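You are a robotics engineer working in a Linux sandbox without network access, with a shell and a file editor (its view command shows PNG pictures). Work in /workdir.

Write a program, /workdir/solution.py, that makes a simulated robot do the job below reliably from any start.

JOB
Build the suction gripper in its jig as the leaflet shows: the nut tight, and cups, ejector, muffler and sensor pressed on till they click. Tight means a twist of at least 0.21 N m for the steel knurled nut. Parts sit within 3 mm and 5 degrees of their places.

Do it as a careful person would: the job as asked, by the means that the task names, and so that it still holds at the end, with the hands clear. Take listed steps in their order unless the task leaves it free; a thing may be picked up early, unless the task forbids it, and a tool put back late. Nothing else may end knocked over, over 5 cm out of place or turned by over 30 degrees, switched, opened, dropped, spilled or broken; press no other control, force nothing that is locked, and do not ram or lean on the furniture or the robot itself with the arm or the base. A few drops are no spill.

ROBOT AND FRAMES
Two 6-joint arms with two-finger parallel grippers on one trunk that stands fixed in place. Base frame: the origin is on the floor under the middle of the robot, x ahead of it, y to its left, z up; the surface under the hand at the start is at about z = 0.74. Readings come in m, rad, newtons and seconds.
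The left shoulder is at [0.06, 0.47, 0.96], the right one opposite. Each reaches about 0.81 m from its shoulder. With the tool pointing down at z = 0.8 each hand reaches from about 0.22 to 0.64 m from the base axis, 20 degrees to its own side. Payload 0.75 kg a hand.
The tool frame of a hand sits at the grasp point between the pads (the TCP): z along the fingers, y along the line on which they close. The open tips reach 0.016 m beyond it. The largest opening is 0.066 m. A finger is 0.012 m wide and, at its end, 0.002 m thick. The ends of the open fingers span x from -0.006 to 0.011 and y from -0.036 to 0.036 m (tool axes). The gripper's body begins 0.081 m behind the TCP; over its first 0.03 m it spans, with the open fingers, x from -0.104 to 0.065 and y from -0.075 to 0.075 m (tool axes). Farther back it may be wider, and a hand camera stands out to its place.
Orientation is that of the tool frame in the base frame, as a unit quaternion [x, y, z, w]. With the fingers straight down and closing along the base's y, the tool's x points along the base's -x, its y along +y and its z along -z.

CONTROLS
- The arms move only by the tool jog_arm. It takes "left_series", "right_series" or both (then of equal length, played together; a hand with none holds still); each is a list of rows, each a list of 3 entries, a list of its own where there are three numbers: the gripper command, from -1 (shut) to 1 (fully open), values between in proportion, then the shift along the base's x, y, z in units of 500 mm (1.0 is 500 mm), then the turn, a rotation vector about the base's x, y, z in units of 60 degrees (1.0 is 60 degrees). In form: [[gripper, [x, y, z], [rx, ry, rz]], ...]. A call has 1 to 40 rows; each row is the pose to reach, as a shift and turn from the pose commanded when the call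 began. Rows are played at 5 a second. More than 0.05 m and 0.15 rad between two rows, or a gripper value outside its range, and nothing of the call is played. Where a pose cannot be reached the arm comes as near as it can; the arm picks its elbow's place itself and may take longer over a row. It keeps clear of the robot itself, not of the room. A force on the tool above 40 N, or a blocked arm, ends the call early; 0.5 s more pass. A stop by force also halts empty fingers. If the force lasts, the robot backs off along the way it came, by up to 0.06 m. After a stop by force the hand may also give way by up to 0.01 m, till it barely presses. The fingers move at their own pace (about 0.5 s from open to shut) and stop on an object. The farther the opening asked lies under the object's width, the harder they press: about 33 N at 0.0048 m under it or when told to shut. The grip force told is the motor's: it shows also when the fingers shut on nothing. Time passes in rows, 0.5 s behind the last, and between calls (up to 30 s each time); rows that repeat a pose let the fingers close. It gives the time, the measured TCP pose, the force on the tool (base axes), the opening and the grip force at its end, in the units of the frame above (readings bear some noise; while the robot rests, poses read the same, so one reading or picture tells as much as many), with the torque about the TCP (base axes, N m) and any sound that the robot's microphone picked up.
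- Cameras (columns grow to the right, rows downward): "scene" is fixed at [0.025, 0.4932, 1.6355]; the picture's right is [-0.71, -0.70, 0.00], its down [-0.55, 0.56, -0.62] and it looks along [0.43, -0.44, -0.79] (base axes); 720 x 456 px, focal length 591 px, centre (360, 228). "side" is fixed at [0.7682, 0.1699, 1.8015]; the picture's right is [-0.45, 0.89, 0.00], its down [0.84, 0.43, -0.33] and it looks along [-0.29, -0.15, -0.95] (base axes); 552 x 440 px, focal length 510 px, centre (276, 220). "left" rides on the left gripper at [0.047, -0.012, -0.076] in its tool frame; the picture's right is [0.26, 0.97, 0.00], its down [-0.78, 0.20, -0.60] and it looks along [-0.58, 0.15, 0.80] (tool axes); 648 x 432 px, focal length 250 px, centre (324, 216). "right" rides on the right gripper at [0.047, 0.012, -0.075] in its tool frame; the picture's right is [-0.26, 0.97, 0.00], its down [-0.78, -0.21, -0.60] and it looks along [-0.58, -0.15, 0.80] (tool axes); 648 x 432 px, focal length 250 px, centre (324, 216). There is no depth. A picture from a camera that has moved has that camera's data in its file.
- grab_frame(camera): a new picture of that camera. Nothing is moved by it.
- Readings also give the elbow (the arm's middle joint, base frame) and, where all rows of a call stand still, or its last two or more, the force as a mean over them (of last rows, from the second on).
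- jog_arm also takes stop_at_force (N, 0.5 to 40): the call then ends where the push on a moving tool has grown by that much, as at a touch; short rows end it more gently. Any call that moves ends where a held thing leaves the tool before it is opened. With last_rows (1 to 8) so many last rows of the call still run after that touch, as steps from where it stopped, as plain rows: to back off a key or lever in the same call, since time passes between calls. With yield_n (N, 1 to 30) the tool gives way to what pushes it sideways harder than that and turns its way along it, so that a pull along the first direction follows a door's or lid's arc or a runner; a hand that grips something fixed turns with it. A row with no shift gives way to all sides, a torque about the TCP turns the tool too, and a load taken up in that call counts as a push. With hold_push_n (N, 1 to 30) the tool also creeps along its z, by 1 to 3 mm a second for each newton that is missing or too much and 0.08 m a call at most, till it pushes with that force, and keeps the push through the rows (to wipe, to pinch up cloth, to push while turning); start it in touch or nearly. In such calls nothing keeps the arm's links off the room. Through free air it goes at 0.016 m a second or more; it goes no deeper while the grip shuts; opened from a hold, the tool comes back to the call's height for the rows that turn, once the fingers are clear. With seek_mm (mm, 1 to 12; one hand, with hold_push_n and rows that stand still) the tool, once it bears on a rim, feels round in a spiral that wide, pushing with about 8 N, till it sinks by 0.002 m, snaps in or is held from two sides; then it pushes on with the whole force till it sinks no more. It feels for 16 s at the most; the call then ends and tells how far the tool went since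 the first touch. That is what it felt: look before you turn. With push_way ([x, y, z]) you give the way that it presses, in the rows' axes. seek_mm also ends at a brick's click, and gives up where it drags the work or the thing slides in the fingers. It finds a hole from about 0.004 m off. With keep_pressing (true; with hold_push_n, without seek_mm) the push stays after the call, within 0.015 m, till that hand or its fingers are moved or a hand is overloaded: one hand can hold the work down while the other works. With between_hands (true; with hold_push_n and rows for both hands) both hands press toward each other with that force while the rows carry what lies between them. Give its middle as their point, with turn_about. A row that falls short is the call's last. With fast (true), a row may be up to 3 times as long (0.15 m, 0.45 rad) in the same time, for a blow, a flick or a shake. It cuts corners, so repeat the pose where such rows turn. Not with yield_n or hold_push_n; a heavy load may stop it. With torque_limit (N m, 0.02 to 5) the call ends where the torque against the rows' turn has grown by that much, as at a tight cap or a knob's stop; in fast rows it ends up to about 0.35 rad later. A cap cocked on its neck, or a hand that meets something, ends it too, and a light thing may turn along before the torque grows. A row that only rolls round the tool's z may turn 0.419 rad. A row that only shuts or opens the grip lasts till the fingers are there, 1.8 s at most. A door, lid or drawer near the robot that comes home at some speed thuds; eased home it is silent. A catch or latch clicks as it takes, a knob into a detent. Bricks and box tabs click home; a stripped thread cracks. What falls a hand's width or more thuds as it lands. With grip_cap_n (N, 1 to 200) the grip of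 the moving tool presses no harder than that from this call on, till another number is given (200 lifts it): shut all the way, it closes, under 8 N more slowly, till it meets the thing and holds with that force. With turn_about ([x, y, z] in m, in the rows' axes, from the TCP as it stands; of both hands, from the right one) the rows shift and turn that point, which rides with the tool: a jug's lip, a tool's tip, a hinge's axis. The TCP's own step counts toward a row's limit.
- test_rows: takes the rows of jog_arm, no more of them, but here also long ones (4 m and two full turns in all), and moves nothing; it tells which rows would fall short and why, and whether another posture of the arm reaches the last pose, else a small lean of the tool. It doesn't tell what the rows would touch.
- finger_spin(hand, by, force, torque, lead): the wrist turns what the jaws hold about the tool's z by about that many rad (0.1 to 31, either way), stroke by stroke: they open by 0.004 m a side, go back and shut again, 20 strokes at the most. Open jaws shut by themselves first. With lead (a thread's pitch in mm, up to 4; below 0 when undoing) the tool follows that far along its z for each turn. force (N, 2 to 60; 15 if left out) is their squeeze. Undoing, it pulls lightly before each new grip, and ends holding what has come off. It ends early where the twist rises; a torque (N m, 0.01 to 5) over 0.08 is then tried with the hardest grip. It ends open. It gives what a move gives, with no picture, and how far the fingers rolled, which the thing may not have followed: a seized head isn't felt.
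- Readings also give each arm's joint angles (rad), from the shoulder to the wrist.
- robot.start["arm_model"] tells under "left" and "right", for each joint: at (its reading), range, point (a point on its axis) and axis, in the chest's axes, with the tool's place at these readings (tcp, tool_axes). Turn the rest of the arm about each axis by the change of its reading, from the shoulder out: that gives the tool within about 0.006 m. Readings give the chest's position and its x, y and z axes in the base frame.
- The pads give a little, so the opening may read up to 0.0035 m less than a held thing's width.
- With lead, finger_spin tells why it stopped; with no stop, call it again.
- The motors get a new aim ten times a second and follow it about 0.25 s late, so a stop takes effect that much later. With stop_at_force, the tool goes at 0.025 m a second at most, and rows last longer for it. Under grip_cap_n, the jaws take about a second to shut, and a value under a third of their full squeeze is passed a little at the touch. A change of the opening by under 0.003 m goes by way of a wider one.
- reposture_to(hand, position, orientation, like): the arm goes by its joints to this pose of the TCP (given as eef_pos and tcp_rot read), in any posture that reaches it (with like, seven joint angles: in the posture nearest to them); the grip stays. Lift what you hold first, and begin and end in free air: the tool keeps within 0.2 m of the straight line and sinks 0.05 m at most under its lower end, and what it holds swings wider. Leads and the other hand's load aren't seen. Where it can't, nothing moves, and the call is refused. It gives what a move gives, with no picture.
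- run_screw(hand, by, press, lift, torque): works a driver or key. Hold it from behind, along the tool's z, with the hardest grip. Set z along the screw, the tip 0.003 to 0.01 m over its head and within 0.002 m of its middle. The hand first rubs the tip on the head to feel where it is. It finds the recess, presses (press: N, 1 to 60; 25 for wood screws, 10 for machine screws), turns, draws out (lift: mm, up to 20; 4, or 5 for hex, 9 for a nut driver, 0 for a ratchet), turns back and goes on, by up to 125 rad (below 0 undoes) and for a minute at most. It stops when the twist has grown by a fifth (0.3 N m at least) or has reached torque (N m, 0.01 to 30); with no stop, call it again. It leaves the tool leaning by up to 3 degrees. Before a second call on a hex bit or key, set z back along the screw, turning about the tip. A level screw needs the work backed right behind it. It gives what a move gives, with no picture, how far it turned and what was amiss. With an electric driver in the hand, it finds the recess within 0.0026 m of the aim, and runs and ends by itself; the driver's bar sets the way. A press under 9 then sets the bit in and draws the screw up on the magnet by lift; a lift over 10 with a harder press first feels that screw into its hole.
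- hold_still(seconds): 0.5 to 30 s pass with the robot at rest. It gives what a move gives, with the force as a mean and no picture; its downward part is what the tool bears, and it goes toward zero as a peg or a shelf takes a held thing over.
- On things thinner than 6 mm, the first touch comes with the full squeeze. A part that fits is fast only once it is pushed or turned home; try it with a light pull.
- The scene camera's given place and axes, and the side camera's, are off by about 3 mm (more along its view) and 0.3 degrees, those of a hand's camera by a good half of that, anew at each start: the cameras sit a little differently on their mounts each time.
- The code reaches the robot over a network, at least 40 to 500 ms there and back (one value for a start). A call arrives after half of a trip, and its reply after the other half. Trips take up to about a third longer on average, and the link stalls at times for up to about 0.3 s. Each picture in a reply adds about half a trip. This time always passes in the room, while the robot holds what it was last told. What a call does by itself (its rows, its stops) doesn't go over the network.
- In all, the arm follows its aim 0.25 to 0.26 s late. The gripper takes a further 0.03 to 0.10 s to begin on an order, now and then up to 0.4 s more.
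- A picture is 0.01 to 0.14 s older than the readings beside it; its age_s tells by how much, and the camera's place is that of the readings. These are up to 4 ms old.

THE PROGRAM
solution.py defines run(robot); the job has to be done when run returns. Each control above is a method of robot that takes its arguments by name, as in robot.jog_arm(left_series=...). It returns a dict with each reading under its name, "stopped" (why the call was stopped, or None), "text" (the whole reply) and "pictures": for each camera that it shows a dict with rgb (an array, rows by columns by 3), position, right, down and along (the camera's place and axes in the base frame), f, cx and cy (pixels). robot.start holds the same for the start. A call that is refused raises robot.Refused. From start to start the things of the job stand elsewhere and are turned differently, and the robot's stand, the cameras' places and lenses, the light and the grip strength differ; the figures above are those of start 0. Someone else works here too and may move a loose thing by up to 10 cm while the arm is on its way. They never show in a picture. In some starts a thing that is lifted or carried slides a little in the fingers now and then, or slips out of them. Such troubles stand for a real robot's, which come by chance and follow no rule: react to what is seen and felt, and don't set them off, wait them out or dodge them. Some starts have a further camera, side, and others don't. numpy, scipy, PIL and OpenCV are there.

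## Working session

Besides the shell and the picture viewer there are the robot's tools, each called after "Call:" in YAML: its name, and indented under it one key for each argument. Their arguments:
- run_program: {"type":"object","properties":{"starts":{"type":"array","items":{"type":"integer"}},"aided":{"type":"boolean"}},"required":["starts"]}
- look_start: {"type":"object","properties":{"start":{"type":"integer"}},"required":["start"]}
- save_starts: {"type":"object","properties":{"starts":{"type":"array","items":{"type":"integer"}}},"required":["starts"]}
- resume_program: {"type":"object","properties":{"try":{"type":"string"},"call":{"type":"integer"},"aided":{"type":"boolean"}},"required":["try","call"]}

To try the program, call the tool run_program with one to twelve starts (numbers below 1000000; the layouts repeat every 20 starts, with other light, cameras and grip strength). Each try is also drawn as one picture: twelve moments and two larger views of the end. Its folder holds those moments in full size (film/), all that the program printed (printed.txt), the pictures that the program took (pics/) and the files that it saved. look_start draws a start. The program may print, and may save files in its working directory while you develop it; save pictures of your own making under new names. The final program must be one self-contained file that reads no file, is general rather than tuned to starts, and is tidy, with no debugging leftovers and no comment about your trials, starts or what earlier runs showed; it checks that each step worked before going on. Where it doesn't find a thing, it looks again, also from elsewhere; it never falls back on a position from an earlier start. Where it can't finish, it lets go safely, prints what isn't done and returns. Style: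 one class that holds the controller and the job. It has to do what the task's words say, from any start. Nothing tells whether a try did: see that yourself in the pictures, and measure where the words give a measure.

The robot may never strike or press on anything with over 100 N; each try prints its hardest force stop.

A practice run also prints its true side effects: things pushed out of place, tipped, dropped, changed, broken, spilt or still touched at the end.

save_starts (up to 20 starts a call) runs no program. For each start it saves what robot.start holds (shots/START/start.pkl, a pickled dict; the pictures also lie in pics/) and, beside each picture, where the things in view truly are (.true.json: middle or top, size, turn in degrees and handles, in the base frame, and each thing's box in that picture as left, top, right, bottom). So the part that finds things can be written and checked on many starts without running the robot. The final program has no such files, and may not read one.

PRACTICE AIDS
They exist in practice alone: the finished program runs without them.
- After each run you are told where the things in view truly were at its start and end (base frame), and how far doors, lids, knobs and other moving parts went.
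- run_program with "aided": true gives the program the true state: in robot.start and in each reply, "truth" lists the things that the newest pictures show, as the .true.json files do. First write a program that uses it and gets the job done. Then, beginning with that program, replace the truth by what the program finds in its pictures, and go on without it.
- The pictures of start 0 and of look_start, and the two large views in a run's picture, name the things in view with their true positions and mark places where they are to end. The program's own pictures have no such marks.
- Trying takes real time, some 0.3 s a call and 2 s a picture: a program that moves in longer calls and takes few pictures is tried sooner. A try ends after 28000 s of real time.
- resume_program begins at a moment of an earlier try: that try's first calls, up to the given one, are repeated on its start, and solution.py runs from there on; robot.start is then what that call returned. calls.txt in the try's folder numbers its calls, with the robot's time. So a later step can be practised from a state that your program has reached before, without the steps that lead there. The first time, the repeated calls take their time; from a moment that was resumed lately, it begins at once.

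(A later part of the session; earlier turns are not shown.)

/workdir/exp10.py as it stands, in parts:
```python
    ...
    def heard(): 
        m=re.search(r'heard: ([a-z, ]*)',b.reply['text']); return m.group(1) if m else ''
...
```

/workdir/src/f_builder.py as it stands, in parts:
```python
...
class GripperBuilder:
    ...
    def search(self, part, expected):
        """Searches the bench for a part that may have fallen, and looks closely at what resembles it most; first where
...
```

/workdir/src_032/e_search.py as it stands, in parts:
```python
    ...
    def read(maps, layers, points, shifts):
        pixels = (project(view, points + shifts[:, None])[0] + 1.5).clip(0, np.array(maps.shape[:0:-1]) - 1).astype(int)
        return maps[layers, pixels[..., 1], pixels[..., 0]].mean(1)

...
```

```bash
cd /workdir; cat src/e_search.py; cat src/d_shapes.py
```

```text
# ---------------------------------------------------------------- finding things by their colours

# Logarithms of green over red, of blue over green and of the brightness over the mat's: means, then deviations.
TONES = {
    "mat": (0.22, 0, 0, 0.055, 0.04, 0.3), "plate": (0.01, 0.025, 0, 0.045, 0.04, 0.35),
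    "black": (0.05, 0.14, -0.83, 0.06, 0.07, 0.22), "tray": (0.035, 0.11, -0.6, 0.06, 0.055, 0.18),
    "orange": (-0.58, -0.5, -0.15, 0.13, 0.13, 0.35), "red": (-0.78, 0.09, -0.4, 0.17, 0.08, 0.35),
    "blue": (0.48, 0.33, 0, 0.12, 0.07, 0.35), "yellow": (-0.15, -0.68, 0.2, 0.07, 0.19, 0.35),
    "white": (-0.01, -0.02, 0.55, 0.045, 0.04, 0.25), "alloy": (0, 0, 0.2, 0.05, 0.04, 0.35),
    "steel": (0.01, -0.01, 0.05, 0.06, 0.055, 0.45), "hole": (0, 0.08, -0.6, 0.3, 0.15, 0.4),
    "room": (0, 0, 0, 9, 9, 9), "finger": (0.04, 0.1, -0.6, 0.15, 0.15, 0.5),
    "brass": (-0.09, -0.18, 0, 0.06, 0.04, 0.45),
}


def likeness(view):
    """For each stuff and pixel, from 0 to 1, how well the pixel's colour suits that stuff."""
    if view.likeness is None:
        logs = np.log(cv2.GaussianBlur(view.image, (0, 0), 0.7) + 6)
        tones = np.dstack([logs[..., 1] - logs[..., 0], logs[..., 2] - logs[..., 1], logs.mean(2)])
        on_mat = (np.abs(tones[..., 0] - 0.22) < 0.11) & (np.abs(tones[..., 1]) < 0.07)
        tones[..., 2] -= np.median(tones[..., 2][on_mat] if on_mat.sum() > 2000 else tones[..., 2])
        table = np.array([TONES[name] for name in COLOURS], np.float32)
        view.likeness = np.array([1 / (1 + (np.sum(((tones - t[:3]) / t[3:]) ** 2, 2) / 7) ** 2) for t in table])
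    return view.likeness


def cloud_of(bodies):
    return np.vstack([moved(placed(b), part.corners) for b in bodies for part in b.shape])


def rendering(view, bodies, side=36):
    """A square grid of pixels over the bodies, with what each would show if nothing else were there."""
    eye = placed(view.camera)[:3, 3]
    corners = project(view, cloud_of(bodies))[0].clip(-400, 1100)
    low, high = corners.min(0), corners.max(0)
    rim = 0.14 * (high - low).min() + 2
    pixels = np.stack(np.meshgrid(*np.linspace(low - rim, high + rim, side).T), -1).reshape(-1, 2)
    lines = sight_lines(view, pixels)
    depth, stuff, _ = cast(eye, lines, bodies)
    return pixels, lines, depth, stuff


def resemblance(view, bodies, others):
    """How well the colours suit the bodies where these should show, and what share of them should."""
    pixels, lines, depth, stuff = rendering(view, bodies)
    others = [b for b in others if not any(b is own for own in bodies)]
    shown = (depth < cast(placed(view.camera)[:3, 3], lines, others)[0] + 0.3 * MM) & inside(view, pixels, 1)
    shown &= np.isfinite(depth)
    if not shown.any():
        return 0.0, 0.0
    columns, rows = pixels[shown].round().astype(int).T
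    weight = np.bincount(stuff[shown])[stuff[shown]] ** -0.3
    suits = likeness(view)[stuff[shown], rows, columns]
    return float(weight @ suits / weight.sum()), float(shown.sum() / np.isfinite(depth).sum())


def template(view, bodies):
    """Points on the bodies with their stuff, points just outside their outline, and points on their edges with the
    directions across these."""
    side = 28
    _, lines, depth, stuff = rendering(view, bodies, side)
    hit, edges = np.isfinite(depth), visible_edges(view, bodies, [])
    if hit.sum() < 8 or edges.weight.sum() < 3:
        return None
    mask = hit.reshape(side, side).astype(np.uint8)
    around = np.flatnonzero(cv2.dilate(mask, np.ones((5, 5))) > cv2.dilate(mask, np.ones((3, 3))))
    around = around[evenly(np.ones(len(around)), 24)]
    chosen = np.flatnonzero(hit)[evenly(np.bincount(stuff[hit])[stuff[hit]] ** -0.5, 60)]
    eye = placed(view.camera)[:3, 3]
    within = eye + lines[chosen] * depth[chosen, None]
    keep_edges(edges, evenly(edges.weight * np.where(edges.outer, 1, 0.3), 40))
    on_edges, _, normals, _ = edge_pixels(view, edges)
    return SimpleNamespace(
        within=within, stuff=stuff[chosen], main=np.bincount(stuff[hit]).argmax(), edges=on_edges,
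        beside=eye + lines[around] * ((within[:, 2].mean() - eye[2]) / lines[around, 2])[:, None],
        directions=(np.arctan2(normals[:, 1], normals[:, 0]) * 8 / np.pi).round().astype(int) % 8)


def covered(view, bodies, largest=np.inf):
    """The pixels that the bodies' solids take up, those over a radius left out."""
    mask = np.zeros(view.image.shape[:2], np.uint8)
    for thing in bodies:
        for part in thing.shape:
            pixels, depth = project(view, moved(placed(thing), part.corners))
            if depth.max() > 0.01 and part.radius < largest:
                cv2.fillConvexPoly(mask, cv2.convexHull(pixels.clip(-9000, 9000).astype(np.int32)), 1)
    return mask > 0


def edge_maps(view, hidden, reach):
    """For eight directions and each pixel, from 0 to 1, how plainly an edge across that direction passes near."""
    smooth = cv2.GaussianBlur(view.image, (0, 0), 0.8)
    across, down = (cv2.Sobel(smooth, cv2.CV_32F, 1 - k, k, scale=0.125) for k in (0, 1))
    whole = np.sqrt(np.sum(across ** 2 + down ** 2, axis=2)) + 1e-6
    hidden, maps = cv2.dilate(hidden.astype(np.uint8), np.ones((3, 3))) > 0, []
    for angle in np.arange(8) * np.pi / 8:
        slope = np.linalg.norm(across * np.cos(angle) + down * np.sin(angle), axis=2)
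        plain = np.where(hidden, 0.3, np.tanh(slope / view.light / 0.08) * (slope / whole) ** 12)
        maps.append(cv2.dilate(plain.astype(np.float32), np.ones((2 * reach + 1,) * 2)))
    return np.array(maps)


def likely_poses(view, bodies, rests, period, area, hidden, floor, count):
    """The poses of the first body that suit a picture's colours and edges best, for each way that it may rest on a
    floor, from a grid over an area and all turns."""
    leader, before = bodies[0], bodies[0].T
    leader.T = np.eye(4)
    cloud = cloud_of(bodies)
    radius, middle = np.ptp(cloud, axis=0).max() / 2, (cloud.min(0) + cloud.max(0)) / 2
    pitch = np.clip(0.17 * radius, 2.5 * MM, 9 * MM)
    colours, edges = (np.pad(maps, ((0, 0), (1, 1), (1, 1)), constant_values=0.4) for maps in (
        np.where(hidden, np.float32(0.4), likeness(view)), edge_maps(view, hidden, int(0.7 * pitch / MM) + 1)))

    def read(maps, layers, points, shifts):
        pixels = (project(view, points + shifts[:, None])[0] + 1.5).clip(0, np.array(maps.shape[:0:-1]) - 1).astype(int)
        return maps[layers, pixels[..., 1], pixels[..., 0]].mean(1)

    grid = np.stack(np.meshgrid(np.arange(*area[0], pitch), np.arange(*area[1], pitch), [0]), -1).reshape(-1, 3)
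    grid = grid[inside(view, project(view, grid + TABLE * UP)[0], 10)]
    tiles, poses = np.unique(np.floor((grid - [area[0][0], area[1][0], 0]) / 0.16), axis=0, return_inverse=True)[1].ravel(), []
    for rest in rests:
        turn, found = period if abs(rest[2, 2]) > 0.9 else 2 * np.pi, []
        for yaw in np.linspace(0, turn, max(1, int(turn * radius / pitch / 1.7)), endpoint=False):
            axes = rot_z(yaw) @ rest
            for places in (grid[tiles == k] - axes @ middle * [1, 1, 0] for k in np.unique(tiles)):
                places[:, 2] = resting_height(leader.shape, axes, places, floor)
                leader.T = pose(np.median(places, axis=0), axes)
                shifts, model = places - leader.T[:3, 3], template(view, bodies)
                if model is None:
                    continue
                merit = (read(colours, model.stuff, model.within, shifts) * read(edges, model.directions, model.edges, shifts)
                         * (1 - 0.5 * read(colours, model.main, model.beside, shifts)))
                for _ in range(count):
                    found.append((merit.max(), pose(places[merit.argmax()], axes)))
                    merit[np.linalg.norm(places - places[merit.argmax()], axis=1) < radius] = 0
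        kept = []
        for merit, T in sorted(found, key=lambda entry: -entry[0]):
            steps = [twist_between(T, other) for _, other in kept]
            if len(kept) < count and all(np.linalg.norm(s[:3]) + radius * np.linalg.norm(s[3:]) > 0.8 * radius for s in steps):
                kept.append((merit, T))
        poses += kept
    leader.T = before
    return sorted(poses, key=lambda entry: -entry[0])


def resting_spread(T, period, shift_mm, turn_deg, sink_mm=0.15, lean_deg=0.15):
    """Covariance, in its own axes, of a thing that may slide and turn on a level face. A round one keeps its axes."""
    axes = np.kron(np.eye(2), T[:3, :3])
    axes[:, 5] *= bool(period)
    return axes.T @ spread([shift_mm, shift_mm, sink_mm], [lean_deg, lean_deg, turn_deg]) @ axes + spread(0.01, 0.1)


def held_spread(T, shift_mm, turn_deg):
    """Covariance, in its own axes, of a thing in the hand that may slide between the pads and pivot on them."""
    grip = inverse(T) @ pose(GRIP_POINT)
    axes = np.kron(np.eye(2), grip[:3, :3])
    axes[:3, 3:] = np.cross(grip[:3, 3], grip[:3, :3].T).T
    return axes @ spread([shift_mm, 0.4, shift_mm], [0.7, turn_deg, 0.7]) @ axes.T


def boss_merits(view, flange, others, yaws):
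    """How well a picture of the flange from below bears out each of some turns of its square boss."""
    copy = body(flange.shape, placed(flange), spread(3, [1, 1, 0.1]))
    align(view, [copy], [copy], others)
    centred, copy.cov, merits = copy.T, spread(1, [1, 1, 0.1]), []
    for yaw in yaws:
        copy.T = centred
        edges = visible_edges(view, [copy, body(BOSS, upright((0, 0, 0), yaw), parent=copy)], others)
        keep_edges(edges, (edges.owner == 0) | (edges.points[:, 2] < 7.9 * MM))
        own = edges.owner == 1
        edges.weight = np.where(own, np.minimum(edge_pixels(view, edges)[3] / 3, 1), edges.weight / 2)
        refine([(view, edges)], [copy], [centred], (2, 1.5, 1, 0.7, 0.7))
        merits.append(edges.weight[own] @ edges.match[own] / edges.weight[own].sum() if own.any() else 0.0)
    return np.array(merits)


# ---------------------------------------------------------------- the things, in mm from the middle of their foot

TABLE = 0.74
STEM_PLACES = [(31, -90), (-31, -90), (48, 90), (-48, 90)]
TRAY_COLUMNS = (-82.5, -27.5, 27.5, 82.5)


def mark(x, y, z, stuff):
    return block(x, y, (z - 0.1, z + 0.1), stuff)


def slab(x, y, height, stuff):
    """A plate whose sides lie in shadow."""
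    return [block((-x, x), (-y, y), (height - 0.5, height), stuff),
            block((0.3 - x, x - 0.3), (0.3 - y, y - 0.3), (0, height - 0.5), "hole", foot=False)]


def jig_shape():
    shape = slab(76, 122, 10, "plate") + [mark((-68, -56), (-35.2, 35.2), 10, "white")]
    for at in STEM_PLACES:
        shape += turned([(10, 12.7), (31.2, 12.7)], "black", at)
    for side in (1, -1):
        for inner, z in ((15.6, (10, 16.3)), (17.1, (16.3, 17.8))):
            wall = sorted((side * inner, side * 23.25))
            shape += [block(wall, (-20, 20), z, "black"), block((-20, 20), wall, z, "black")]
        for y in (113, -113):
            shape += turned([(10, 4.1), (12.5, 4.1)], "steel", (side * 66.9, y))
    return shape


def tray_shape():
    rings = [turned([(8, 11.75), (14.1, 11.75)], "hole", (60, y))[0] for y in TRAY_COLUMNS]
    return slab(90, 114.5, 8, "tray") + rings


def frame_shape():
    shape = [block((-22, 22), (-76, 76), (0, 8), "orange"), block((-61, 61), (76, 104), (0, 8), "orange"),
             block((-44, 44), (-104, -76), (0, 8), "orange")] + disc(5.4, 8, "hole")
    for at in STEM_PLACES:
        shape += disc(4.7, 8, "hole", at)
    for y, stuff in ((52, "black"), (-52, "yellow")):
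        shape.append(mark((-18, 18), (y - 11, y + 11), 8, stuff))
        for x, radius in ((-10, 3.5), (11, 2.4)):
            shape += turned([(8, radius), (13.8, radius), (15, radius - 1.2)], "steel", (x, y))
    return shape


def stand_shape():
    return [block((-35, 35), y, (0, 14), "white") for y in ((-65, -55), (55, 65))] + [block((-6, 6), (-55, 55), (0, 3), "white")]


def ejector_shape():
    return ([block((-18.65, 18.65), (-11.8, 11.8), (0, 25), "black"), mark((-14.9, -6.5), (-8.2, 8.2), 25, "white"),
             block((-31, -19), (-5.5, 5.5), (10.5, 21.5), "finger", foot=False)])


def sensor_shape():
    return ([block((-17.85, 17.85), (-12.9, 12.9), (0, 23.8), "yellow"), mark((0, 12.6), (-9.9, 9.9), 23.8, "black")]
            + disc(2.7, 24.1, "hole", (-9.6, 6.05)) + disc(2.7, 24.1, "hole", (-9.6, -6.05)))


SHAPES = {
    "jig": jig_shape(),
    "tray": tray_shape(),
    "frame": frame_shape(),
    "stand": stand_shape(),
    "ejector": ejector_shape(),
    "sensor": sensor_shape(),
    "holder": [block((-20, 20), (-20, 20), (0, 14), "black")],
    "flange": (turned([(9, 28), (19, 28), (20, 27), (20, 20), (33, 20), (34, 19)], "alloy")
               + turned([(34, 4.7), (52.3, 4.7), (54, 3.9)], "steel")),
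    "stem": (turned([(0, 7.2), (1, 8), (21, 8), (22, 7)], "brass")
             + turned([(22, 3.95), (59.3, 3.95), (62, 2.2)], "steel")),
    "nut": (turned([(0, 9), (3.5, 9)], "hole", rims=False) + turned([(3.55, 15.9), (14.8, 15.9)], "steel")
            + disc(5.35, 14.8, "hole") + disc(9, 0.05, "steel") + disc(5.35, 0, "hole")),
    "muffler": (turned([(0, 3), (1.2, 3.85), (12, 3.85), (12, 7.6), (17.4, 7.6)], "black")
                + turned([(17.4, 7.5), (39.8, 7.5), (42.1, 6.1)], "steel")),
    "sleeve": turned([(0, 8.85), (19.6, 8.85)], "red") + disc(4.4, 19.6, "hole") + disc(4.4, 0, "hole"),
    "cup": (turned([(0, 8.4), (13, 8.4), (15.9, 14), (18, 10), (23.9, 15), (26.4, 10), (31, 15.6), (32, 15.6)], "blue")
            + disc(4.2, 0, "hole")),
}
BOSS = [block((-14.6, 14.6), (-14.6, 14.6), (0, 8), "alloy")]


# ---------------------------------------------------------------- the hand, in mm in the tool's axes

FINGER = ([(-1.1, 0, 16), (8.5, 0, 16.2), (-1.1, 2.5, 15.7), (8.6, 2.5, 15.7), (-14, 3.4, -20), (16, 17.5, -20),
           (-29, 8, -63), (27, 8, -65), (-29, 20, -59), (25, 28, -54)],
          [(28.3, 8.5, -49), (28, 26, -47.6), (32.2, 8, -54), (28, 28, -54), (31.4, 8.3, -65), (28, 26, -60),
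           (25, 8.4, -73), (13, 26, -72), (-22, 9, -76), (-22, 30, -76), (20.5, 7.6, -43), (18, 26, -46)])
FINGER_LINES = np.array([[(8.58, 2.52, 15.73), (15.92, 17.48, -20)], [(-1.07, -0.15, 15.94), (-13.98, 3.4, -20)],
                         [(8.36, -0.02, 16.19), (-1.07, -0.15, 15.94)]])


def fingers(opening):
    return [solid((np.array(part) + [0, opening / MM / 2, 0]) * [1, side, 1], "finger")
            for part in FINGER for side in (1, -1)]


def hand_body(side):
    """The rail, the wrist and the two camera mounts."""
    rail = [(x * w, y * reach, z) for w, reach in ((36, 25), (24, 75)) for x in (1, -1) for y in (1, -1)
            for z in (-79, -111)]
    eye = [(x, y * (1 if side == "right" else -1), z) for y in (0, 26)
           for x, z in ((65.5, -81), (51, -70.5), (36, -85), (55, -96))]
    return [solid(rail, "finger"), solid(eye, "finger"), block((-104, -30), (-24, 24), (-135, -82), "finger"),
            block((-38, 38), (-38, 38), (-225, -111), "finger")]


def finger_edges(view, hand, opening):
    """Samples of the fingertips' straight edges, with their normals pointing off the finger."""
    sides = np.repeat([1, -1], 54)[:, None] * [0, 1, 0] + [1, 0, 1]
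    shares = [(np.arange(count) + 0.7) / (count + 0.4) for count in (24, 24, 6)]
    points = np.vstack([a + (b - a) * share[:, None] for (a, b), share in zip(FINGER_LINES, shares)] * 2)
    steps = np.vstack([np.tile(b - a, (len(share), 1)) for (a, b), share in zip(FINGER_LINES, shares)] * 2)
    edges = SimpleNamespace(bodies=[hand], points=(points * MM + [0, opening / 2, 0]) * sides,
                            steps=steps * sides * MM / 24, owner=np.zeros(108, int), weight=np.ones(108),
                            filter=np.tile(unit(np.array([0.3, 1, 1])), (108, 1)), signed=np.ones(108, bool),
                            outer=np.ones(108, bool))
    _, pixels, normals, _ = edge_pixels(view, edges)
    cores = project(view, moved(placed(hand), np.array([3 * MM, opening / 2 + 5 * MM, -8 * MM]) * sides))[0]
    edges.steps *= np.sign(np.sum((pixels - cores) * normals, axis=1))[:, None]
    return edges


def skin(shape):
    """Points all over the edges and tops of some solids."""
    points = []
    for part in shape:
        low, high = part.corners.min(0), part.corners.max(0)
        spans = [np.linspace(a, b, int((b - a) / (10 * MM)) + 2) for a, b in zip(low[:2], high[:2])]
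        top = np.stack(np.meshgrid(*spans, [high[2]]), -1).reshape(-1, 3)
        points += [part.corners, top[depth_in(part, top) > -1e-5]]
    return np.vstack(points)


def depth_in(part, points):
    return -(points @ part.planes[:, :3].T + part.planes[:, 3]).max(1)


def gap_to(shape, T, cloud):
    """How far some solids at a pose stay from the table and from a cloud of points, up to 4 cm."""
    local, gap = moved(inverse(T), cloud), 0.04
    for part in shape:
        near = local[np.sum((local - part.middle) ** 2, axis=1) < (part.radius + gap) ** 2]
        gap = min(gap, moved(T, part.corners)[:, 2].min() - TABLE, -depth_in(part, near).max(initial=-1))
    return gap


def relief(bodies):
    """A function that gives the height of the highest thing, or of the table, at some points."""
    heights = np.full((800, 500), TABLE, np.float32)

    def cells(points):
        return ((points[..., :2] + [0, 0.8]) / (2 * MM)).round().clip(0, [499, 799]).astype(np.int32)

    for corners in sorted((moved(placed(b), part.corners) for b in bodies for part in b.shape), key=lambda c: c[:, 2].max()):
        cv2.fillConvexPoly(heights, cv2.convexHull(cells(corners)), corners[:, 2].max())
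    return lambda points: heights[cells(points)[..., 1], cells(points)[..., 0]]


def resting_height(shape, axes, places, floor):
    """How high the foot of some solids, turned to these axes, lies when they rest on a floor at each of some places."""
    corners = np.vstack([part.corners for part in shape] + [np.zeros(3)]) @ axes.T
    low = corners[corners[:, 2] < corners[:, 2].min() + 12 * MM]
    low = low[np.argsort(low[:, 2])][::len(low) // 50 + 1]
    return (floor(np.asarray(places)[..., None, :] + low) - low[:, 2]).max(-1)
```

```bash
cd /workdir; cat tools/devtail.py; cat tools/build.py; cat exp9.py; cat exp10.py; cat tools/sm.sh tools/lg.sh; ls runs | tail -40
```

```text
import pickle, time, traceback, os
np.set_printoptions(linewidth=200, suppress=True, precision=2)
U6 = np.array([MM] * 3 + [DEG] * 3)
RESUME = None; SEED = 0; WALL = 3600; T0 = time.time()
LOGF = open('log.txt', 'w')
def say(*a):
    print(*a, file=LOGF, flush=True)
def overlay(view, edges, zoom=1.5):
    im = cv2.resize(np.clip(view.image * min(2.0, 110 / view.image.mean()), 0, 255).astype(np.uint8)[..., ::-1], None, fx=zoom, fy=zoom, interpolation=cv2.INTER_CUBIC)
    if edges is not None and len(edges.points):
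        px = edge_pixels(view, edges)[1]; m = getattr(edges, 'match', np.zeros(len(px)))
        for p, k in zip(px, m):
            cv2.circle(im, tuple(((p + 0.5) * zoom * 16 - 8).astype(int)), 8, (0, 255, 0) if k > 0.4 else (0, 0, 255), -1, cv2.LINE_AA, 4)
    return im[::-1, ::-1]
class Spy:
    def __init__(s, robot):
        s.r = robot; s.start = robot.start; s.Refused = robot.Refused; s.n = 0; s.truth = robot.start.get('truth'); s.pic = None; s.inject = None
        s.rng = np.random.default_rng(int(abs(sum(robot.start['pictures']['left']['rgb'][::37, ::41].ravel().astype(int)))) + SEED if 'pictures' in robot.start and 'left' in robot.start['pictures'] else SEED)
    def __getattr__(s, name):
        def call(**kw):
            s.n += 1; injected = False
            if time.time() - T0 > WALL: raise TimeoutError('wall')
            if name == 'jog_arm' and s.inject:
                key = [k for k in kw if k.endswith('_series')][0]; rows = kw[key]
                if s.inject(key.split('_')[0], rows):
                    k = int(s.rng.integers(2, len(rows) - 2)); injected = True
                    kw[key] = rows[:k] + [[1.0, r[1], r[2]] for r in rows[k:k + 3]]
            try: r = getattr(s.r, name)(**kw)
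            except s.Refused as e:
                say(s.n, name, 'REFUSED', e); raise
            if r.get('truth'): s.truth = r['truth']
            if injected: r = dict(r, stopped='injected', text=r['text'] + '\ninjected: left the tool')
            if name == 'grab_frame': s.pic = list(r['pictures'].values())[0]
            else:
                odd = [l for l in r['text'].split('\n') if not l.startswith(('left_', 'right_', 'chest', 'clock', 'left joints', 'right joints', 'truth', 'stops so far')) and l]
                if odd or r['stopped']: say('   #', s.n, name, r['stopped'], odd)
            return r
        return call
class Dev(GripperBuilder):
    def __init__(s, robot):
        s.moves = []; s.looks = []
        if RESUME:
            st = pickle.load(open(RESUME, 'rb')); s.__dict__.update(st['state']); s.robot = Spy(robot); s.robot.n = st['n']; s.clicked = False; s.moves = []; s.looks = []
        else: super().__init__(Spy(robot))
    def state(s): return {k: v for k, v in s.__dict__.items() if k not in ('robot', 'moves', 'looks', 'view', 'reply', 'views')} | dict(views={})
    def checkpoint(s, tag):
        s.take_readings(s.robot.hold_still(seconds=0.5))
        pickle.dump(dict(state=s.state(), n=s.robot.n), open(f'cp_{s.robot.n}.pkl', 'wb')); say('=== checkpoint', tag, s.robot.n, 'clock', s.reply['clock'], 'cpu', round(time.process_time()), 'wall', round(time.time() - T0))
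    def rec(s, kind, arm, q0, extra):
        s.moves.append((s.robot.n, kind, arm.side, q0, arm.q.copy(), arm.aim.copy(), extra, s.reply.get(arm.side + '_force'), s.reply.get(arm.side + '_moment'), arm.load.name if arm.load else None, s.reply['clock']))
    def jog(s, arm, aims, **k):
        q0, a0 = arm.q, arm.aim; ok = super().jog(arm, aims, **k); s.rec('jog', arm, q0, np.array([a0] + list(aims))); return ok
    def travel(s, arm, goal):
        super().travel(arm, goal); say(s.robot.n, 'travel', arm.side, 'tcp', arm.hand.T[:3, 3] * 1e3, 'q', arm.q, 'miss', (arm.hand.T[:3, 3] - goal[:3, 3]) * 1e3, 't', s.reply['clock'])
    def glide(s, arm, goal, *a, **k):
        d = goal[:3, 3] - arm.hand.T[:3, 3]; ok = super().glide(arm, goal, *a, **k)
        say(s.robot.n, 'glide', arm.side, 'by', d * 1e3, 'miss', (arm.hand.T[:3, 3] - goal[:3, 3]) * 1e3, 'qerr', ((arm.q - joints_for(arm, goal, arm.q[3])) * 1e3).round(0), 'F', s.reply[arm.side + '_force']); return ok
    def nudge(s, arm, goal, point):
        m = lambda: np.r_[(moved(arm.hand.T, point) - moved(goal, point)).mean(0) * 1e3, (rotation_vector(arm.hand.T[:3, :3] @ goal[:3, :3].T) / DEG)[:3 * (len(point) > 1)]]
        a, q0 = m(), arm.q; ok = super().nudge(arm, goal, point)
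        say(s.robot.n, 'nudge', a, '->', m(), 'want', ((arm.aim - s.aim_for(arm, q0)) * 1e3).round(0), 'got', ((arm.q - q0) * 1e3).round(0)); return ok
    def height_of(s, part, seat):
        s.seat = seat; return super().height_of(part, seat)
    def insert(s, arm, base, place):
        s.seat = placed(base) @ place; part = arm.load; s.tries = 0; ok = super().insert(arm, base, place)
        H = arm.hand.T; h = rot_z(np.arctan2(-H[0, 1], H[1, 1]))
        say('note insert', part.name, arm.side, ok, 'tries', s.tries, 'end', (h.T @ (placed(part)[:3, 3] - (placed(base) @ place)[:3, 3]) * 1e3).round(1), 'lean', round(lean_of(placed(part)) / DEG, 1), 'call', s.robot.n); return ok
    def land(s, arm, guides, seat, *a):
        s.seat = seat(); s.tries += 1; return super().land(arm, guides, seat, *a)
    def set_down(s, arm, goal):
        s.seat = goal; part = arm.load; super().set_down(arm, goal); say('note set_down', part.name, 'lean', round(lean_of(goal) / DEG), s.last, s.true_of(part), 'call', s.robot.n)
    def release(s, arm, base, place):
        part = arm.load; ok = super().release(arm, base, place); say('note release', part.name, ok, s.last); return ok
    def find_again(s, part, expected=False):
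        say('note find_again', part.name, 'call', s.robot.n, traceback.format_exc().strip().split('\n')[-1], s.true_of(part))
        if FINDCP: s.checkpoint('lost')
        super().find_again(part, expected); say('note found', placed(part)[:3, 3] * 1e3, 'lean', round(lean_of(placed(part)) / DEG), s.true_of(part))
    def nut_twist(s, arm, nut):
        t = super().nut_twist(arm, nut); say('note twist', round(t, 2), 'height', round((nut.T[2, 3] - NUT_HOME) * 1e3, 1), 'call', s.robot.n); return t
    def swing(s, arm, nut, a, b, stepwise=False):
        t = super().swing(arm, nut, a, b, stepwise); say(s.robot.n, 'swing', round(b / DEG), t, 'F', s.reply[arm.side + '_force']); return t
    def evidence(s, view, thing, scene):
        e = super().evidence(view, thing, scene); thing.marks = e; return e
    def bear(s, arm, step, force, sway=False):
        h = lambda: (twist_between(s.seat, placed(arm.load)) / U6).round(1); a = h(); ok = super().bear(arm, step, force, sway)
        say(s.robot.n, 'bear', arm.load.name, round(force, 1), 'sway' * bool(sway), a[:3], '->', h(), 'F', s.reply[arm.side + '_force'], 'CLICK' * s.clicked); return ok
    def set_jaws(s, arm, o):
        super().set_jaws(arm, o); say(s.robot.n, 'jaws', round(o * 1e3, 1), '->', round(arm.opening * 1e3, 1), 'force', s.reply[arm.side + '_grasp_force'])
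    def calibrate_camera(s, arm):
        n = s.robot.n; super().calibrate_camera(arm); say('mount', arm.side, s.robot.n - n, (arm.camera.T[:3, 3] - camera_mount(arm.side)[:3, 3]) * 1e3)
    def survey(s):
        super().survey(); s.to_mine = np.eye(4); pairs = []
        for t in s.robot.start.get('truth') or []:
            c = [placed(p)[:3, 3] for p in s.named(t['name'].split()[-1])]
            if c: pairs.append((np.array(t['centre']), min(c, key=lambda p: np.hypot(*(p - t['centre'])[:2]))))
        if len(pairs) > 3:
            from scipy.optimize import least_squares
            A, B = np.array(pairs).transpose(1, 0, 2); f = lambda x: upright((x[0], x[1], 0), x[2])
            r = least_squares(lambda x: (moved(f(x), A) - B)[:, :2].ravel(), np.zeros(3), loss='cauchy', f_scale=0.01); r = least_squares(lambda x: (moved(f(x), A) - B)[:, :2].ravel(), r.x, loss='cauchy', f_scale=0.003)
            s.to_mine = f(r.x); say('to_mine', r.x * 1e3, np.median(np.abs(r.fun)) * 1e3)
    def true_of(s, thing):
        T = placed(thing); best = None
        for t in s.robot.truth or []:
            if t['name'].split()[-1] == thing.name:
                c = moved(T, [-.006 * (thing.name == 'ejector'), 0, t['size'][2] / 2 - .01 * (thing.name == 'muffler')]); d = moved(getattr(s, 'to_mine', np.eye(4)), t['centre']) - c
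                if best is None or np.linalg.norm(d) < np.linalg.norm(best[0]): best = (d, t)
        return '' if best is None else f"true {moved(getattr(s, 'to_mine', np.eye(4)), best[1]['centre']) * 1e3} yaw {best[1]['yaw'] + 90} tilt {best[1]['tilt']} d {best[0] * 1e3}"
    def look(s, arm, *things, view=None):
        view = view or s.picture(arm); T0 = arm.hand.T; pri = [t.prior for t in things]
        pre = pickle.dumps(dict(state=s.state(), side=arm.side, things=[[k for k, b in enumerate(s.things) if b is t][0] for t in things], pic=s.robot.pic)) if KEEP else None
        if pre: open(f'pre_{s.robot.n}.pkl', 'wb').write(pre)
        ok = super().look(arm, *things, view=view); e = getattr(view, 'edges', None); view.anchored = e is not None and any(b is s.jig for b in e.bodies)
        say(s.robot.n, 'look', arm.side, 'anch' if view.anchored else '', 'hand', twist_between(T0, arm.hand.T) / U6, 'sup %.2f' % support(e)[0] if e is not None and hasattr(e, 'match') else '')
        for t, p in zip(things, pri):
            s.last = ('seen' if t.seen else 'NOT SEEN', round(getattr(t, 'marks', 0), 2), (twist_between(p, t.T) / U6).round(1))
            say('      ', t.name, 'ok' if t.seen else 'NOT SEEN', np.array([getattr(t, 'marks', 0)]), 'v%.1f' % getattr(t, 'shown', 0), 'moved', twist_between(p, t.T) / U6, 'at', placed(t)[:3, 3] * 1e3, s.true_of(t))
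        s.looks.append((s.robot.n, arm.side, arm.q.copy(), arm.hand.T.copy(), view.anchored, arm.load.name if arm.load else None))
        cv2.imwrite(f'o_{s.robot.n:04d}.jpg', overlay(view, e), [1, 88]); return ok
    def match(s, view, thing, *a, **k):
        r = super().match(view, thing, *a, **k); say(s.robot.n, 'match', thing.name, [(round(m, 2), (T[:3, 3] * 1e3).round().tolist(), round(yaw_of(T) / DEG), round(lean_of(T) / DEG)) for m, T in r[:3]]); return r
    def identify(s, views, part, point):
        m, T = super().identify(views, part, point); say(s.robot.n, 'note identify', part.name, 'near', point * 1e3, round(m, 2), None if T is None else (T[:3, 3] * 1e3, round(lean_of(T) / DEG))); return m, T
    def shove(s, part):
        t = time.process_time(); say('note shove', part.name, 'call', s.robot.n); super().shove(part); say('note shoved', s.true_of(part), 'cpu', round(time.process_time() - t))
    def put_aside(s, arm):
        say('note put_aside', arm.load.name, 'call', s.robot.n); return super().put_aside(arm)
    def grip(s, part, plan):
        ok = super().grip(part, plan)
        if not ok or not stands(plan.start): say('note pick', part.name, ok, 'lean', round(lean_of(plan.start) / DEG), 'call', s.robot.n)
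        return ok
    def route(s, part, *a):
        t = time.process_time(); p = super().route(part, *a)
        if not np.isfinite(p.cost): say('note no route', part.name, 'cpu', round(time.process_time() - t, 1)); return p
        H = [T @ p.grasp.hand for T in (p.start, p.goal)]
        say('route', p.arm.side, part.name, round(p.cost, 1), 'final' if p.final else 'relay', 'tilt', np.array([np.arccos(-h[2, 2]) for h in H]) / DEG, 'heading', np.array([np.arctan2(-h[0, 1], h[1, 1]) for h in H]) / DEG, 'to', p.goal[:3, 3] * 1e3, 'cpu', round(time.process_time() - t, 1)); return p
    def read_boss(s, arm):
        super().read_boss(arm); say('boss yaw in jig', (yaw_of(placed(arm.load)) - yaw_of(s.jig.T)) / DEG % 90, s.true_of(arm.load))
KEEP = True; FINDCP = True
def run(robot):
    b = Dev(robot)
    try: job(b)
    except Exception: say(traceback.format_exc()); print(traceback.format_exc()[-200:])
    pickle.dump(dict(moves=b.moves, looks=b.looks), open('rec.pkl', 'wb'))
    say('end', b.robot.n, 'cpu', round(time.process_time())); print('calls', b.robot.n)
import sys,glob
src=''.join(open(f).read() for f in sorted(glob.glob('/workdir/src/[a-z]_*.py')))
if len(sys.argv)>1:
    src+='\n\n'+open('/workdir/tools/devtail.py').read()+'\n'+open(sys.argv[1]).read()
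    for a in sys.argv[2:]: src+='\n'+a+'\n'
compile(src,'solution.py','exec'); open('/workdir/solution.py','w').write(src); print(len(src.splitlines()),'lines')
def job(b):
    todo=getattr(b,'todo',0); rng=b.robot.rng
    for t in b.things: t.shape=SHAPES[t.name]
    kinds=list(rng.choice(['flange','stem','frame','nut','ejector','sensor','muffler','sleeve','cup'],NDROP,replace=False,p=np.array(ODDS)/sum(ODDS))) if NDROP else []
    doomed={int(rng.choice([k+1 for k,s in enumerate(LEAFLET) if s[0]==kind])) for kind in kinds}; say('note doomed',sorted(doomed)); now=[0]
    def inject(side,rows):
        arm=getattr(b,side)
        if now[0] in doomed and arm.load and rows[0][0]==-1 and len(rows)>=7 and travelling[0] and rng.random()<0.6:
            doomed.discard(now[0]); say('note INJECT',arm.load.name,placed(arm.load)[:3,3]*1e3); return True
    b.robot.inject=inject; travelling=[False]; travel=Dev.travel
    def trav(s,arm,goal):
        travelling[0]=True
        try: travel(s,arm,goal)
        finally: travelling[0]=False
    Dev.travel=trav
    def step(k,f):
        now[0]=k
        if todo<=k<STOP and k not in SKIP: f(); b.todo=k+1; b.checkpoint(f'{k}')
    step(0,b.survey)
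    for k,s in enumerate(LEAFLET): step(k+1,lambda:b.do_step(*s))
    b.stand_back(); print('done')
STOP=99
SKIP=()
NDROP=3
ODDS=[9,3,1,4,3,3,2,3,3]
import re
def job(b):
    for t in b.things: t.shape=SHAPES[t.name]
    def heard(): 
        m=re.search(r'heard: ([a-z, ]*)',b.reply['text']); return m.group(1) if m else ''
    def ramp(arm,tag,way,top,until,base=0):
        q0=arm.q.copy(); G=b.give(arm,q0); a0=b.aim_for(arm,q0); P0=placed(arm.load); out=[]; hit=False
        for f in np.arange(1.5,top+0.1,1.5):
            aim=a0+(f*way-base*UP)@G; b.jog(arm,[aim]*2); h=heard()
            d=(placed(arm.load)[:3,3]-P0[:3,3])*1e3
            out.append(f'{f:g}:{d@way:.1f}'+(f'<{h}>' if h else ''))
            if until in h: hit=True; break
        b.jog(arm,np.linspace(arm.aim,a0,4)[1:]); h=heard()
        say('note ramp',arm.load.name,tag,' '.join(out),'back',h,((placed(arm.load)[:3,3]-P0[:3,3])*1e3).round(1)); return hit or until in h
    def take(part):
        parent,T,cov=part.parent,part.T,part.cov; P=placed(part)
        plan=b.plan(part,P,twins(P,part.period)); b.attach(part,None,P,resting_spread(P,part.period,1,1,1))
        ok=b.grip(part,plan); say('note grip',part.name,ok,plan.arm.side,b.true_of(part)); b.seat=placed(part)
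        return plan.arm,(parent,inverse(placed(parent))@placed(part),cov)
    def regrip(arm,part):
        w=arm.grasp.width; b.set_jaws(arm,w+0.012); h=heard(); b.settle(arm,b.seat@inverse(part.T),[GRIP_POINT],1*MM,1*MM); b.set_jaws(arm,0); say('note regrip',h,'/',heard())
    for name,k in TARGETS:
        part=b.named(name)[0] if k is None else min(b.named(name),key=lambda p:np.linalg.norm(p.T[:2,3]/MM-STEM_PLACES[k]))
        arm,home=take(part); H=arm.hand.T; out=rot_z(np.arctan2(-H[0,1],H[1,1]))
        ramp(arm,'down',-UP,15,'never')
        for tag,way in (('out',out[:,0]),('in',-out[:,0]),('side',out[:,1]),('up',UP)):
            popped=ramp(arm,tag,way,12 if tag!='up' else 21,'pop'); b.look(arm,part); say('note   ',b.last,b.true_of(part))
            if tag=='up' and popped: b.glide(arm,b.seat@inverse(part.T),0.003); say('note back',heard())
            regrip(arm,part)
            if popped: ramp(arm,'down',-UP,15,'snap'); b.look(arm,part)
        b.let_go(arm,*home); b.look(arm,part); say('note released',b.last,b.true_of(part))
    print('done')
TARGETS=[('cup',1),('muffler',None),('cup',3),('sensor',None)]
#!/bin/bash
# sm.sh run... : short summary
for r in "$@"; do echo "--- $r"; grep -E "${PAT:-bear|^route|checkpoint|#|match|NOT SEEN|Error|note}" /workdir/runs/$r/log.txt | sed -E 's/ +/ /g; s/\[ /[/g; s/ ?\]/]/g' | cut -c1-${W:-140} | tail -n +${FROM:-1}; done
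#!/bin/bash
# lg.sh run from to [width] : log lines between call numbers
awk -v a=$2 -v b=$3 '{ if ($1 ~ /^[0-9]+$/) n=$1; if (n>=a && n<=b) print }' /workdir/runs/$1/log.txt | grep -vE "^ +(File|~|\^|if todo|step|try:|self\.|s\.|say|if )|^Traceback|\^\^\^" | sed -E 's/ +/ /g; s/\[ /[/g; s/bias.*//; s/ ?\]/]/g' | cut -c1-${4:-170}
029_start6
029_start8
029_start9
030_start0
030_start1
030_start14
030_start15
030_start16
030_start17
030_start18
030_start2
030_start3
030_start5
030_start7
030_start9
031_start100
031_start101
031_start102
031_start103
031_start105
031_start107
031_start109
031_start112
031_start113
031_start114
031_start116
031_start19
032_start100
032_start103
032_start104
032_start105
032_start106
032_start108
032_start110
032_start111
032_start115
032_start117
032_start118
032_start119
033_start106
```

```bash
cd /workdir; cat src/a_head.py src/b_arm.py
```

```text
"""Builds the suction gripper in its jig, in the order of the leaflet.

The arms are soft and their readings are off by degrees, so every grasp and every insertion is steered by the
hand's own camera: models of the jig and the parts are fitted to the edges in its pictures.
"""
import contextlib
import itertools
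from types import SimpleNamespace

import cv2
import numpy as np
from scipy.spatial import ConvexHull
from scipy.spatial.transform import Rotation

MM = 1e-3
DEG = np.pi / 180
UP = np.array([0.0, 0.0, 1.0])


# ---------------------------------------------------------------- poses (4 x 4 matrices)

def rot_x(a):
    return np.array([[1, 0, 0], [0, np.cos(a), -np.sin(a)], [0, np.sin(a), np.cos(a)]])


def rot_y(a):
    return np.array([[np.cos(a), 0, np.sin(a)], [0, 1, 0], [-np.sin(a), 0, np.cos(a)]])


def rot_z(a):
    return np.array([[np.cos(a), -np.sin(a), 0], [np.sin(a), np.cos(a), 0], [0, 0, 1]])


def pose(position=(0, 0, 0), axes=None):
    T = np.eye(4)
    T[:3, 3] = position
    if axes is not None:
        T[:3, :3] = axes
    return T


def upright(position, yaw=0.0):
    return pose(position, rot_z(yaw))


def inverse(T):
    return pose(-T[:3, :3].T @ T[:3, 3], T[:3, :3].T)


def moved(T, points):
    return np.asarray(points) @ T[:3, :3].T + T[:3, 3]


def shifted(T, shift):
    return pose(T[:3, 3] + shift, T[:3, :3])


def rotation_vector(R):
    return Rotation.from_matrix(R).as_rotvec()


def twist_pose(twist):
    return pose(twist[:3], Rotation.from_rotvec(twist[3:]).as_matrix())


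def twist_between(A, B):
    """Shift and turn from pose A to pose B, in A's axes."""
    D = inverse(A) @ B
    return np.r_[D[:3, 3], rotation_vector(D[:3, :3])]


def yaw_of(T):
    return np.arctan2(T[1, 0] - T[0, 1], T[0, 0] + T[1, 1])


def lean_of(T):
    return np.arccos(np.clip(T[2, 2], -1, 1))


def wrapped(angle, period=2 * np.pi):
    return (angle + period / 2) % period - period / 2


def unit(v):
    return v / (np.linalg.norm(v, axis=-1, keepdims=True) + 1e-12)


def spread(shift_mm, turn_deg):
    """Covariance of a pose from its standard deviations: one number or three for each."""
    return np.diag(np.r_[np.ones(3) * shift_mm * MM, np.ones(3) * turn_deg * DEG] ** 2)


# ---------------------------------------------------------------- an arm, in the base's axes from its shoulder

UPPER_ARM, FOREARM, HAND = np.array([0.05955, 0.0, 0.3]), 0.3, 0.1998
JOINT_RANGE = np.array([[-3.0, -1.8, 0.05, -3.0, -1.8, -3.0], [3.0, 1.2, 3.0, 3.0, 2.15, 3.0]])
STIFFNESS = np.array([43.0, 265.0, 227.0, 78.0, 37.0, 10.4])
JOINT_SIGNS = {"left": np.array([-1, 1, 1, -1, 1, -1]), "right": np.ones(6)}
SHOULDERS = {"left": np.array([0.06, 0.47, 0.0]), "right": np.array([0.06, -0.47, 0.0])}
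GRIP_POINT = np.array([4.0, 0.0, 11.0]) * MM


def read_pose(reply, side):
    return pose(reply[f"{side}_eef_pos"], Rotation.from_quat(reply[f"{side}_tcp_rot"]).as_matrix())


def told_pose(picture):
    """A camera's pose as it goes by the readings."""
    axes = np.array([picture["right"], picture["down"], picture["along"]]).T
    return pose(picture["position"], Rotation.from_matrix(axes).as_matrix())


def arm_pose(q):
    upper = rot_z(q[0]) @ rot_y(q[1])
    fore = upper @ rot_y(q[2] - np.pi / 2)
    axes = fore @ rot_x(q[3]) @ rot_y(q[4]) @ rot_x(q[5]) @ rot_y(np.pi / 2)
    return pose(upper @ UPPER_ARM + FOREARM * fore[:, 0] + HAND * axes[:, 2], axes)


def wrist_place(T):
    return T[:3, 3] - HAND * T[:3, 2]


def arm_joints(T, roll=0.0):
    """The joint angles for a tool pose; of the wrist's two postures the one nearer to the given forearm roll."""
    wrist, upper = wrist_place(T), np.linalg.norm(UPPER_ARM)
    crook = np.arctan2(UPPER_ARM[0], UPPER_ARM[2])
    bend = np.arccos(np.clip((wrist @ wrist - upper ** 2 - FOREARM ** 2) / (2 * upper * FOREARM), -1, 1))
    waist = np.arctan2(wrist[1], wrist[0])
    shoulder = (np.arctan2(np.hypot(wrist[0], wrist[1]), wrist[2]) - crook
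                - np.arctan2(FOREARM * np.sin(bend), upper + FOREARM * np.cos(bend)))
    M = (rot_z(waist) @ rot_y(shoulder + bend + crook - np.pi / 2)).T @ T[:3, :3] @ rot_y(-np.pi / 2)
    q = np.array([waist, shoulder, bend + crook, np.arctan2(M[1, 0], -M[2, 0]), np.arccos(np.clip(M[0, 0], -1, 1)),
                  np.arctan2(M[0, 1], M[0, 2])])
    if abs(wrapped(q[3] - roll)) > np.pi / 2:
        q[3:] = wrapped(q[3] + np.pi), -q[4], wrapped(q[5] + np.pi)
    return q


def slopes_of(function, x):
    """How a pose shifts and turns (in its own axes) with each of the numbers that it depends on."""
    T = function(x)
    return np.array([twist_between(T, function(x + 1e-5 * step)) for step in np.eye(len(x))]).T / 1e-5


def weight_levers(q):
    """How far the weight that the shoulder, the elbow and the wrist's pitch bear stands out from them (m)."""
    elbow = (rot_y(q[1]) @ UPPER_ARM)[0]
    wrist = FOREARM * np.sin(q[1] + q[2])
    hand = rot_y(q[1] + q[2] - np.pi / 2) @ rot_x(q[3]) @ rot_y(q[4])
    return np.array([0, 0.9 * elbow + 0.55 * wrist + 0.025 * hand[0, 0], 0.55 * wrist + 0.025 * hand[0, 0], 0,
                     0.1 * (hand[0, 0] * hand[1, 1] - hand[1, 0] * hand[0, 1]), 0])


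def hand_pose(point, heading, tilt):
    """The hand with its grip on a point, the jaws closing level, the fingers leaning toward the heading."""
    axes = rot_z(heading) @ rot_y(np.pi - tilt)
    return pose(point - axes @ GRIP_POINT, axes)


def camera_mount(side):
    mirror = 1 if side == "left" else -1
    axes = rot_z(-mirror * 14.87 * DEG) @ rot_y(-36.63 * DEG) @ rot_z(np.pi / 2)
    return pose(np.array([47.0, -12.5 * mirror, -75.0]) * MM, axes)


# What the readings leave out: the joints' zeros and their bending under weight, the stand's place against the jig,
# and two twists of the hand, one that stays and one that comes and goes with the posture.
ERROR_SPREAD = np.r_[0.014, 0.014, 0.02, 0.035, 0.03, 0.04, 0.02, 0.04, 0.1, 0.015, 0.015, 0.002, 2.5 * DEG,
                     [1 * MM] * 3, [0.2 * DEG] * 3, [1 * MM] * 3, [0.25 * DEG] * 3]
PASSING = slice(19, 25)
WORK_MIDDLE = np.array([0.53, 0.0, 0.0])


def stand_of(arm, errors):
    return upright(WORK_MIDDLE + errors[9:12], errors[12]) @ pose(arm.shoulder - WORK_MIDDLE)


def joint_errors(q, errors):
    return errors[:6] + weight_levers(q) * np.r_[0, errors[6:8], 0, errors[8], 0]


def true_pose(arm, q, errors=None):
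    errors = arm.errors if errors is None else errors
    return stand_of(arm, errors) @ arm_pose(q + joint_errors(q, errors)) @ twist_pose(errors[13:19] + errors[PASSING])


def from_shoulder(arm, T):
    twist = twist_pose(arm.errors[13:19] + arm.errors[PASSING])
    return inverse(stand_of(arm, arm.errors)) @ T @ inverse(twist)


def joints_for(arm, T, roll=0.0):
    """The readings at which the hand truly has this pose."""
    q = arm_joints(from_shoulder(arm, T), roll)
    return q - joint_errors(q - joint_errors(q, arm.errors), arm.errors)


def sag_of(q):
    """How far the resting joints lie beyond their aim when friction holds none of their load."""
    return weight_levers(q) * np.array([0, 0.074, 0.038, 0, 0.09, 0])


def drag_of(sag):
    """How far the aim must lead a joint to keep it moving against its friction."""
    return np.array([2.6, 8.5 + 430 * sag[1], 6.5, 2.5, 4, 3]) * 1e-3


def backed_off(T, distance):
    """The hand drawn back midway between straight up and along its fingers, which keeps the grip point in view."""
    return shifted(T, distance * unit(UP - T[:3, 2]))
```

```bash
cd /workdir; cat > tools/heard.py <<'EOF'
import sys,re,glob
# heard.py run-glob... : per run, the sounds by step
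for pat in sys.argv[1:]:
  for d in sorted(glob.glob('/workdir/runs/'+pat)):
    step=0; ev=[]; n=0
    try: L=open(d+'/log.txt').read().split('\n')
    except: continue
    for l in L:
        m=re.search(r'=== checkpoint (\d+)',l)
        if m: step=int(m.group(1))+1
        m=re.search(r'# (\d+) .*heard: ([a-z, ]*)',l)
        if m:
            s=m.group(2).strip()
            if 'snap' in s or 'pop' in s or 'click' in s: ev.append(f"{step}@{m.group(1)}:{s.replace(', ','+').replace('snap','S').replace('pop','POP')}")
    t=' '.join(ev); print(d.split('/')[-1], 'steps',step-1,'net',t.count('S')-t.count('POP'),'|',t)
EOF
python3 tools/heard.py '029*' '031*' '032*' | sed -E 's/@[0-9]+:S( |$)/ /g' | cut -c1-170; cat runs/033_start106/log.txt | grep -E "note|heard" | cut -c1-220 | head -70
```

```text
029_start10 steps 18 net 6 | 8 9 10 15 16 16@777:POP 17 18 
029_start11 steps 18 net 7 | 8 9 10 15 16 17 18 
029_start13 steps 6 net 0 | 
029_start2 steps 0 net 0 | 
029_start4 steps 18 net 7 | 8 9 10 15 16 17 18 
029_start6 steps 18 net 7 | 8 9 10 15 16 17 18 
029_start8 steps 18 net 7 | 8 9 10 15 16 17 18 
029_start9 steps 11 net 3 | 8 9 10 
031_start100 steps 18 net 7 | 8 9 10 15 16 17 18 
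031_start101 steps 18 net 7 | 8 9 10 15 16 17 18 
031_start102 steps 18 net 7 | 8 9 10 15 16 17 18 
031_start103 steps 0 net 0 | 
031_start105 steps 8 net 1 | 8 
031_start107 steps 18 net 6 | 8 9 10@700:S+POP 15 16 17 18 
031_start109 steps 18 net 6 | 8 9 10@627:POP 10 15 16 17 18 
031_start112 steps 18 net 7 | 8 9 10 15 16 17 18 
031_start113 steps 18 net 6 | 8 9 10@619:S+POP 15 16 17 18 
031_start114 steps 18 net 6 | 8 9 10@728:S+POP 15 16 17 18 
031_start116 steps 18 net 6 | 8 9 10@622:S+POP 15 16 17 18 
031_start19 steps 18 net 6 | 8 9 10 10@656:POP 15 16 17 18 
032_start100 steps 18 net 7 | 8 9 10 15 16 17 18 
032_start103 steps 18 net 7 | 8 9 10 15 16 17 18 
032_start104 steps 18 net 7 | 8 9 10 15 16 17 18 
032_start105 steps 17 net 5 | 8 9 10 15 16 17 18@965:POP
032_start106 steps 18 net 5 | 8 9 10@655:S+POP 15 16 16@913:POP 17 18 
032_start108 steps 18 net 6 | 8 9 10@621:S+POP 15 16 17 18 
032_start110 steps 18 net 6 | 8 9 10@610:POP 10 15 16 17 18 
032_start111 steps 18 net 7 | 8 9 10 15 16 17 18 
032_start115 steps 7 net 0 | 
032_start117 steps 18 net 7 | 8 9 10 15 16 17 18 
032_start118 steps 18 net 7 | 8 9 10 15 16 17 18 
032_start119 steps 6 net 0 | 
note grip cup True right true [503.16 -62.02 829.  ] yaw -45.0 tilt 0 d [ 1.08  0.48 -0.94]
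   # 975 jog_arm None ['heard: snap']
note ramp cup down 1.5:-0.2 3:0.9<snap> 4.5:1.0 6:1.0 7.5:1.0 9:1.1 10.5:1.1 12:1.1 13.5:1.2 15:1.1 back  [-2.3 -1.4 -0.4]
note ramp cup out 1.5:0.1 3:1.3 4.5:2.9 6:5.7 7.5:8.2 9:12.6 10.5:13.3 12:14.6 back  [5.1 5.4 6.9]
note    ('NOT SEEN', 0.08, array([0., 0., 0., 0., 0., 0.])) true [500.15 -63.   829.  ] yaw -45.0 tilt 3 d [-4.21 -3.95 -7.32]
note regrip  / 
note ramp cup in 1.5:0.1 3:0.7 4.5:2.2 6:3.9 7.5:4.7 9:6.0 10.5:7.3 12:9.3 back  [-2.3 -1.1  2.1]
note    ('seen', 0.8, array([ 3.1, -0.2, -1.3, -0. , -1.8,  0. ])) true [502.16 -61.01 831.  ] yaw -45.0 tilt 1 d [ 0.64  1.6  -0.18]
note regrip  / 
note ramp cup side 1.5:1.1 3:4.4 4.5:5.8 6:6.4 7.5:6.8 9:7.2 10.5:7.4 12:5.1 back  [-2.9  2.6  0.5]
note    ('seen', 0.75, array([ 0.4, -1.4, -2.2, -2.6,  0.6, -0. ])) true [501.18 -58.01 829.  ] yaw -45.0 tilt 3 d [ 0.77  1.49 -0.2 ]
   # 1024 jog_arm None ['heard: pop']
note regrip pop / 
   # 1030 jog_arm None ['heard: snap']
   # 1035 jog_arm None ['heard: pop']
note ramp cup up 1.5:0.4 3:1.1<snap> 4.5:1.4 6:2.0 7.5:2.5 9:4.0 10.5:5.4<pop> back  [2.2 2.8 3.2]
note    ('seen', 0.81, array([-2.1,  0.7, -1.4,  0.7,  5.7,  0.3])) true [503.17 -59.02 831.  ] yaw -44.0 tilt 6 d [ 0.47  1.25 -0.16]
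   # 1038 jog_arm None ['heard: snap']
note back snap
note regrip  / 
note ramp cup down 1.5:0.1 3:0.2 4.5:-0.1 6:-0.1 7.5:0.2 9:0.1 10.5:0.2 12:0.3 13.5:0.6 15:1.0 back  [-2.2 -1.6  0.4]
note released ('seen', 0.84, array([-0.6,  0.2, -0. , -0. , -0. , -0. ])) true [503.16 -61.02 828.  ] yaw -45.0 tilt 0 d [ 1.66  1.81 -1.89]
note grip muffler True left 
note ramp muffler down 1.5:0.3 3:0.5 4.5:0.7 6:1.0 7.5:1.3 9:1.6 10.5:1.7 12:1.6 13.5:1.6 15:1.4 back  [-0.7  2.7 -0.4]
note ramp muffler out 1.5:0.4 3:1.7 4.5:3.1 6:5.6 7.5:7.9 9:13.7 10.5:17.5 12:19.1 back  [ 3.4 -8.5  9.1]
note    ('seen', 0.68, array([-1.6, -0.3, -1.9, -0.2,  0.6,  0. ])) 
note regrip  / 
note ramp muffler in 1.5:0.9 3:1.5 4.5:2.7 6:5.3 7.5:7.1 9:10.3 10.5:12.7 12:13.9 back  [-1.5  2.6 -0.6]
note    ('seen', 0.53, array([  9.2,   0. ,  10. ,   0.4, -19. ,   0.1])) 
    w=arm.grasp.width; b.set_jaws(arm,w+0.012); h=heard(); b.settle(arm,b.seat@inverse(part.T),[GRIP_POINT],1*MM,1*MM); b.set_jaws(arm,0); say('note regrip',h,'/',heard())
```

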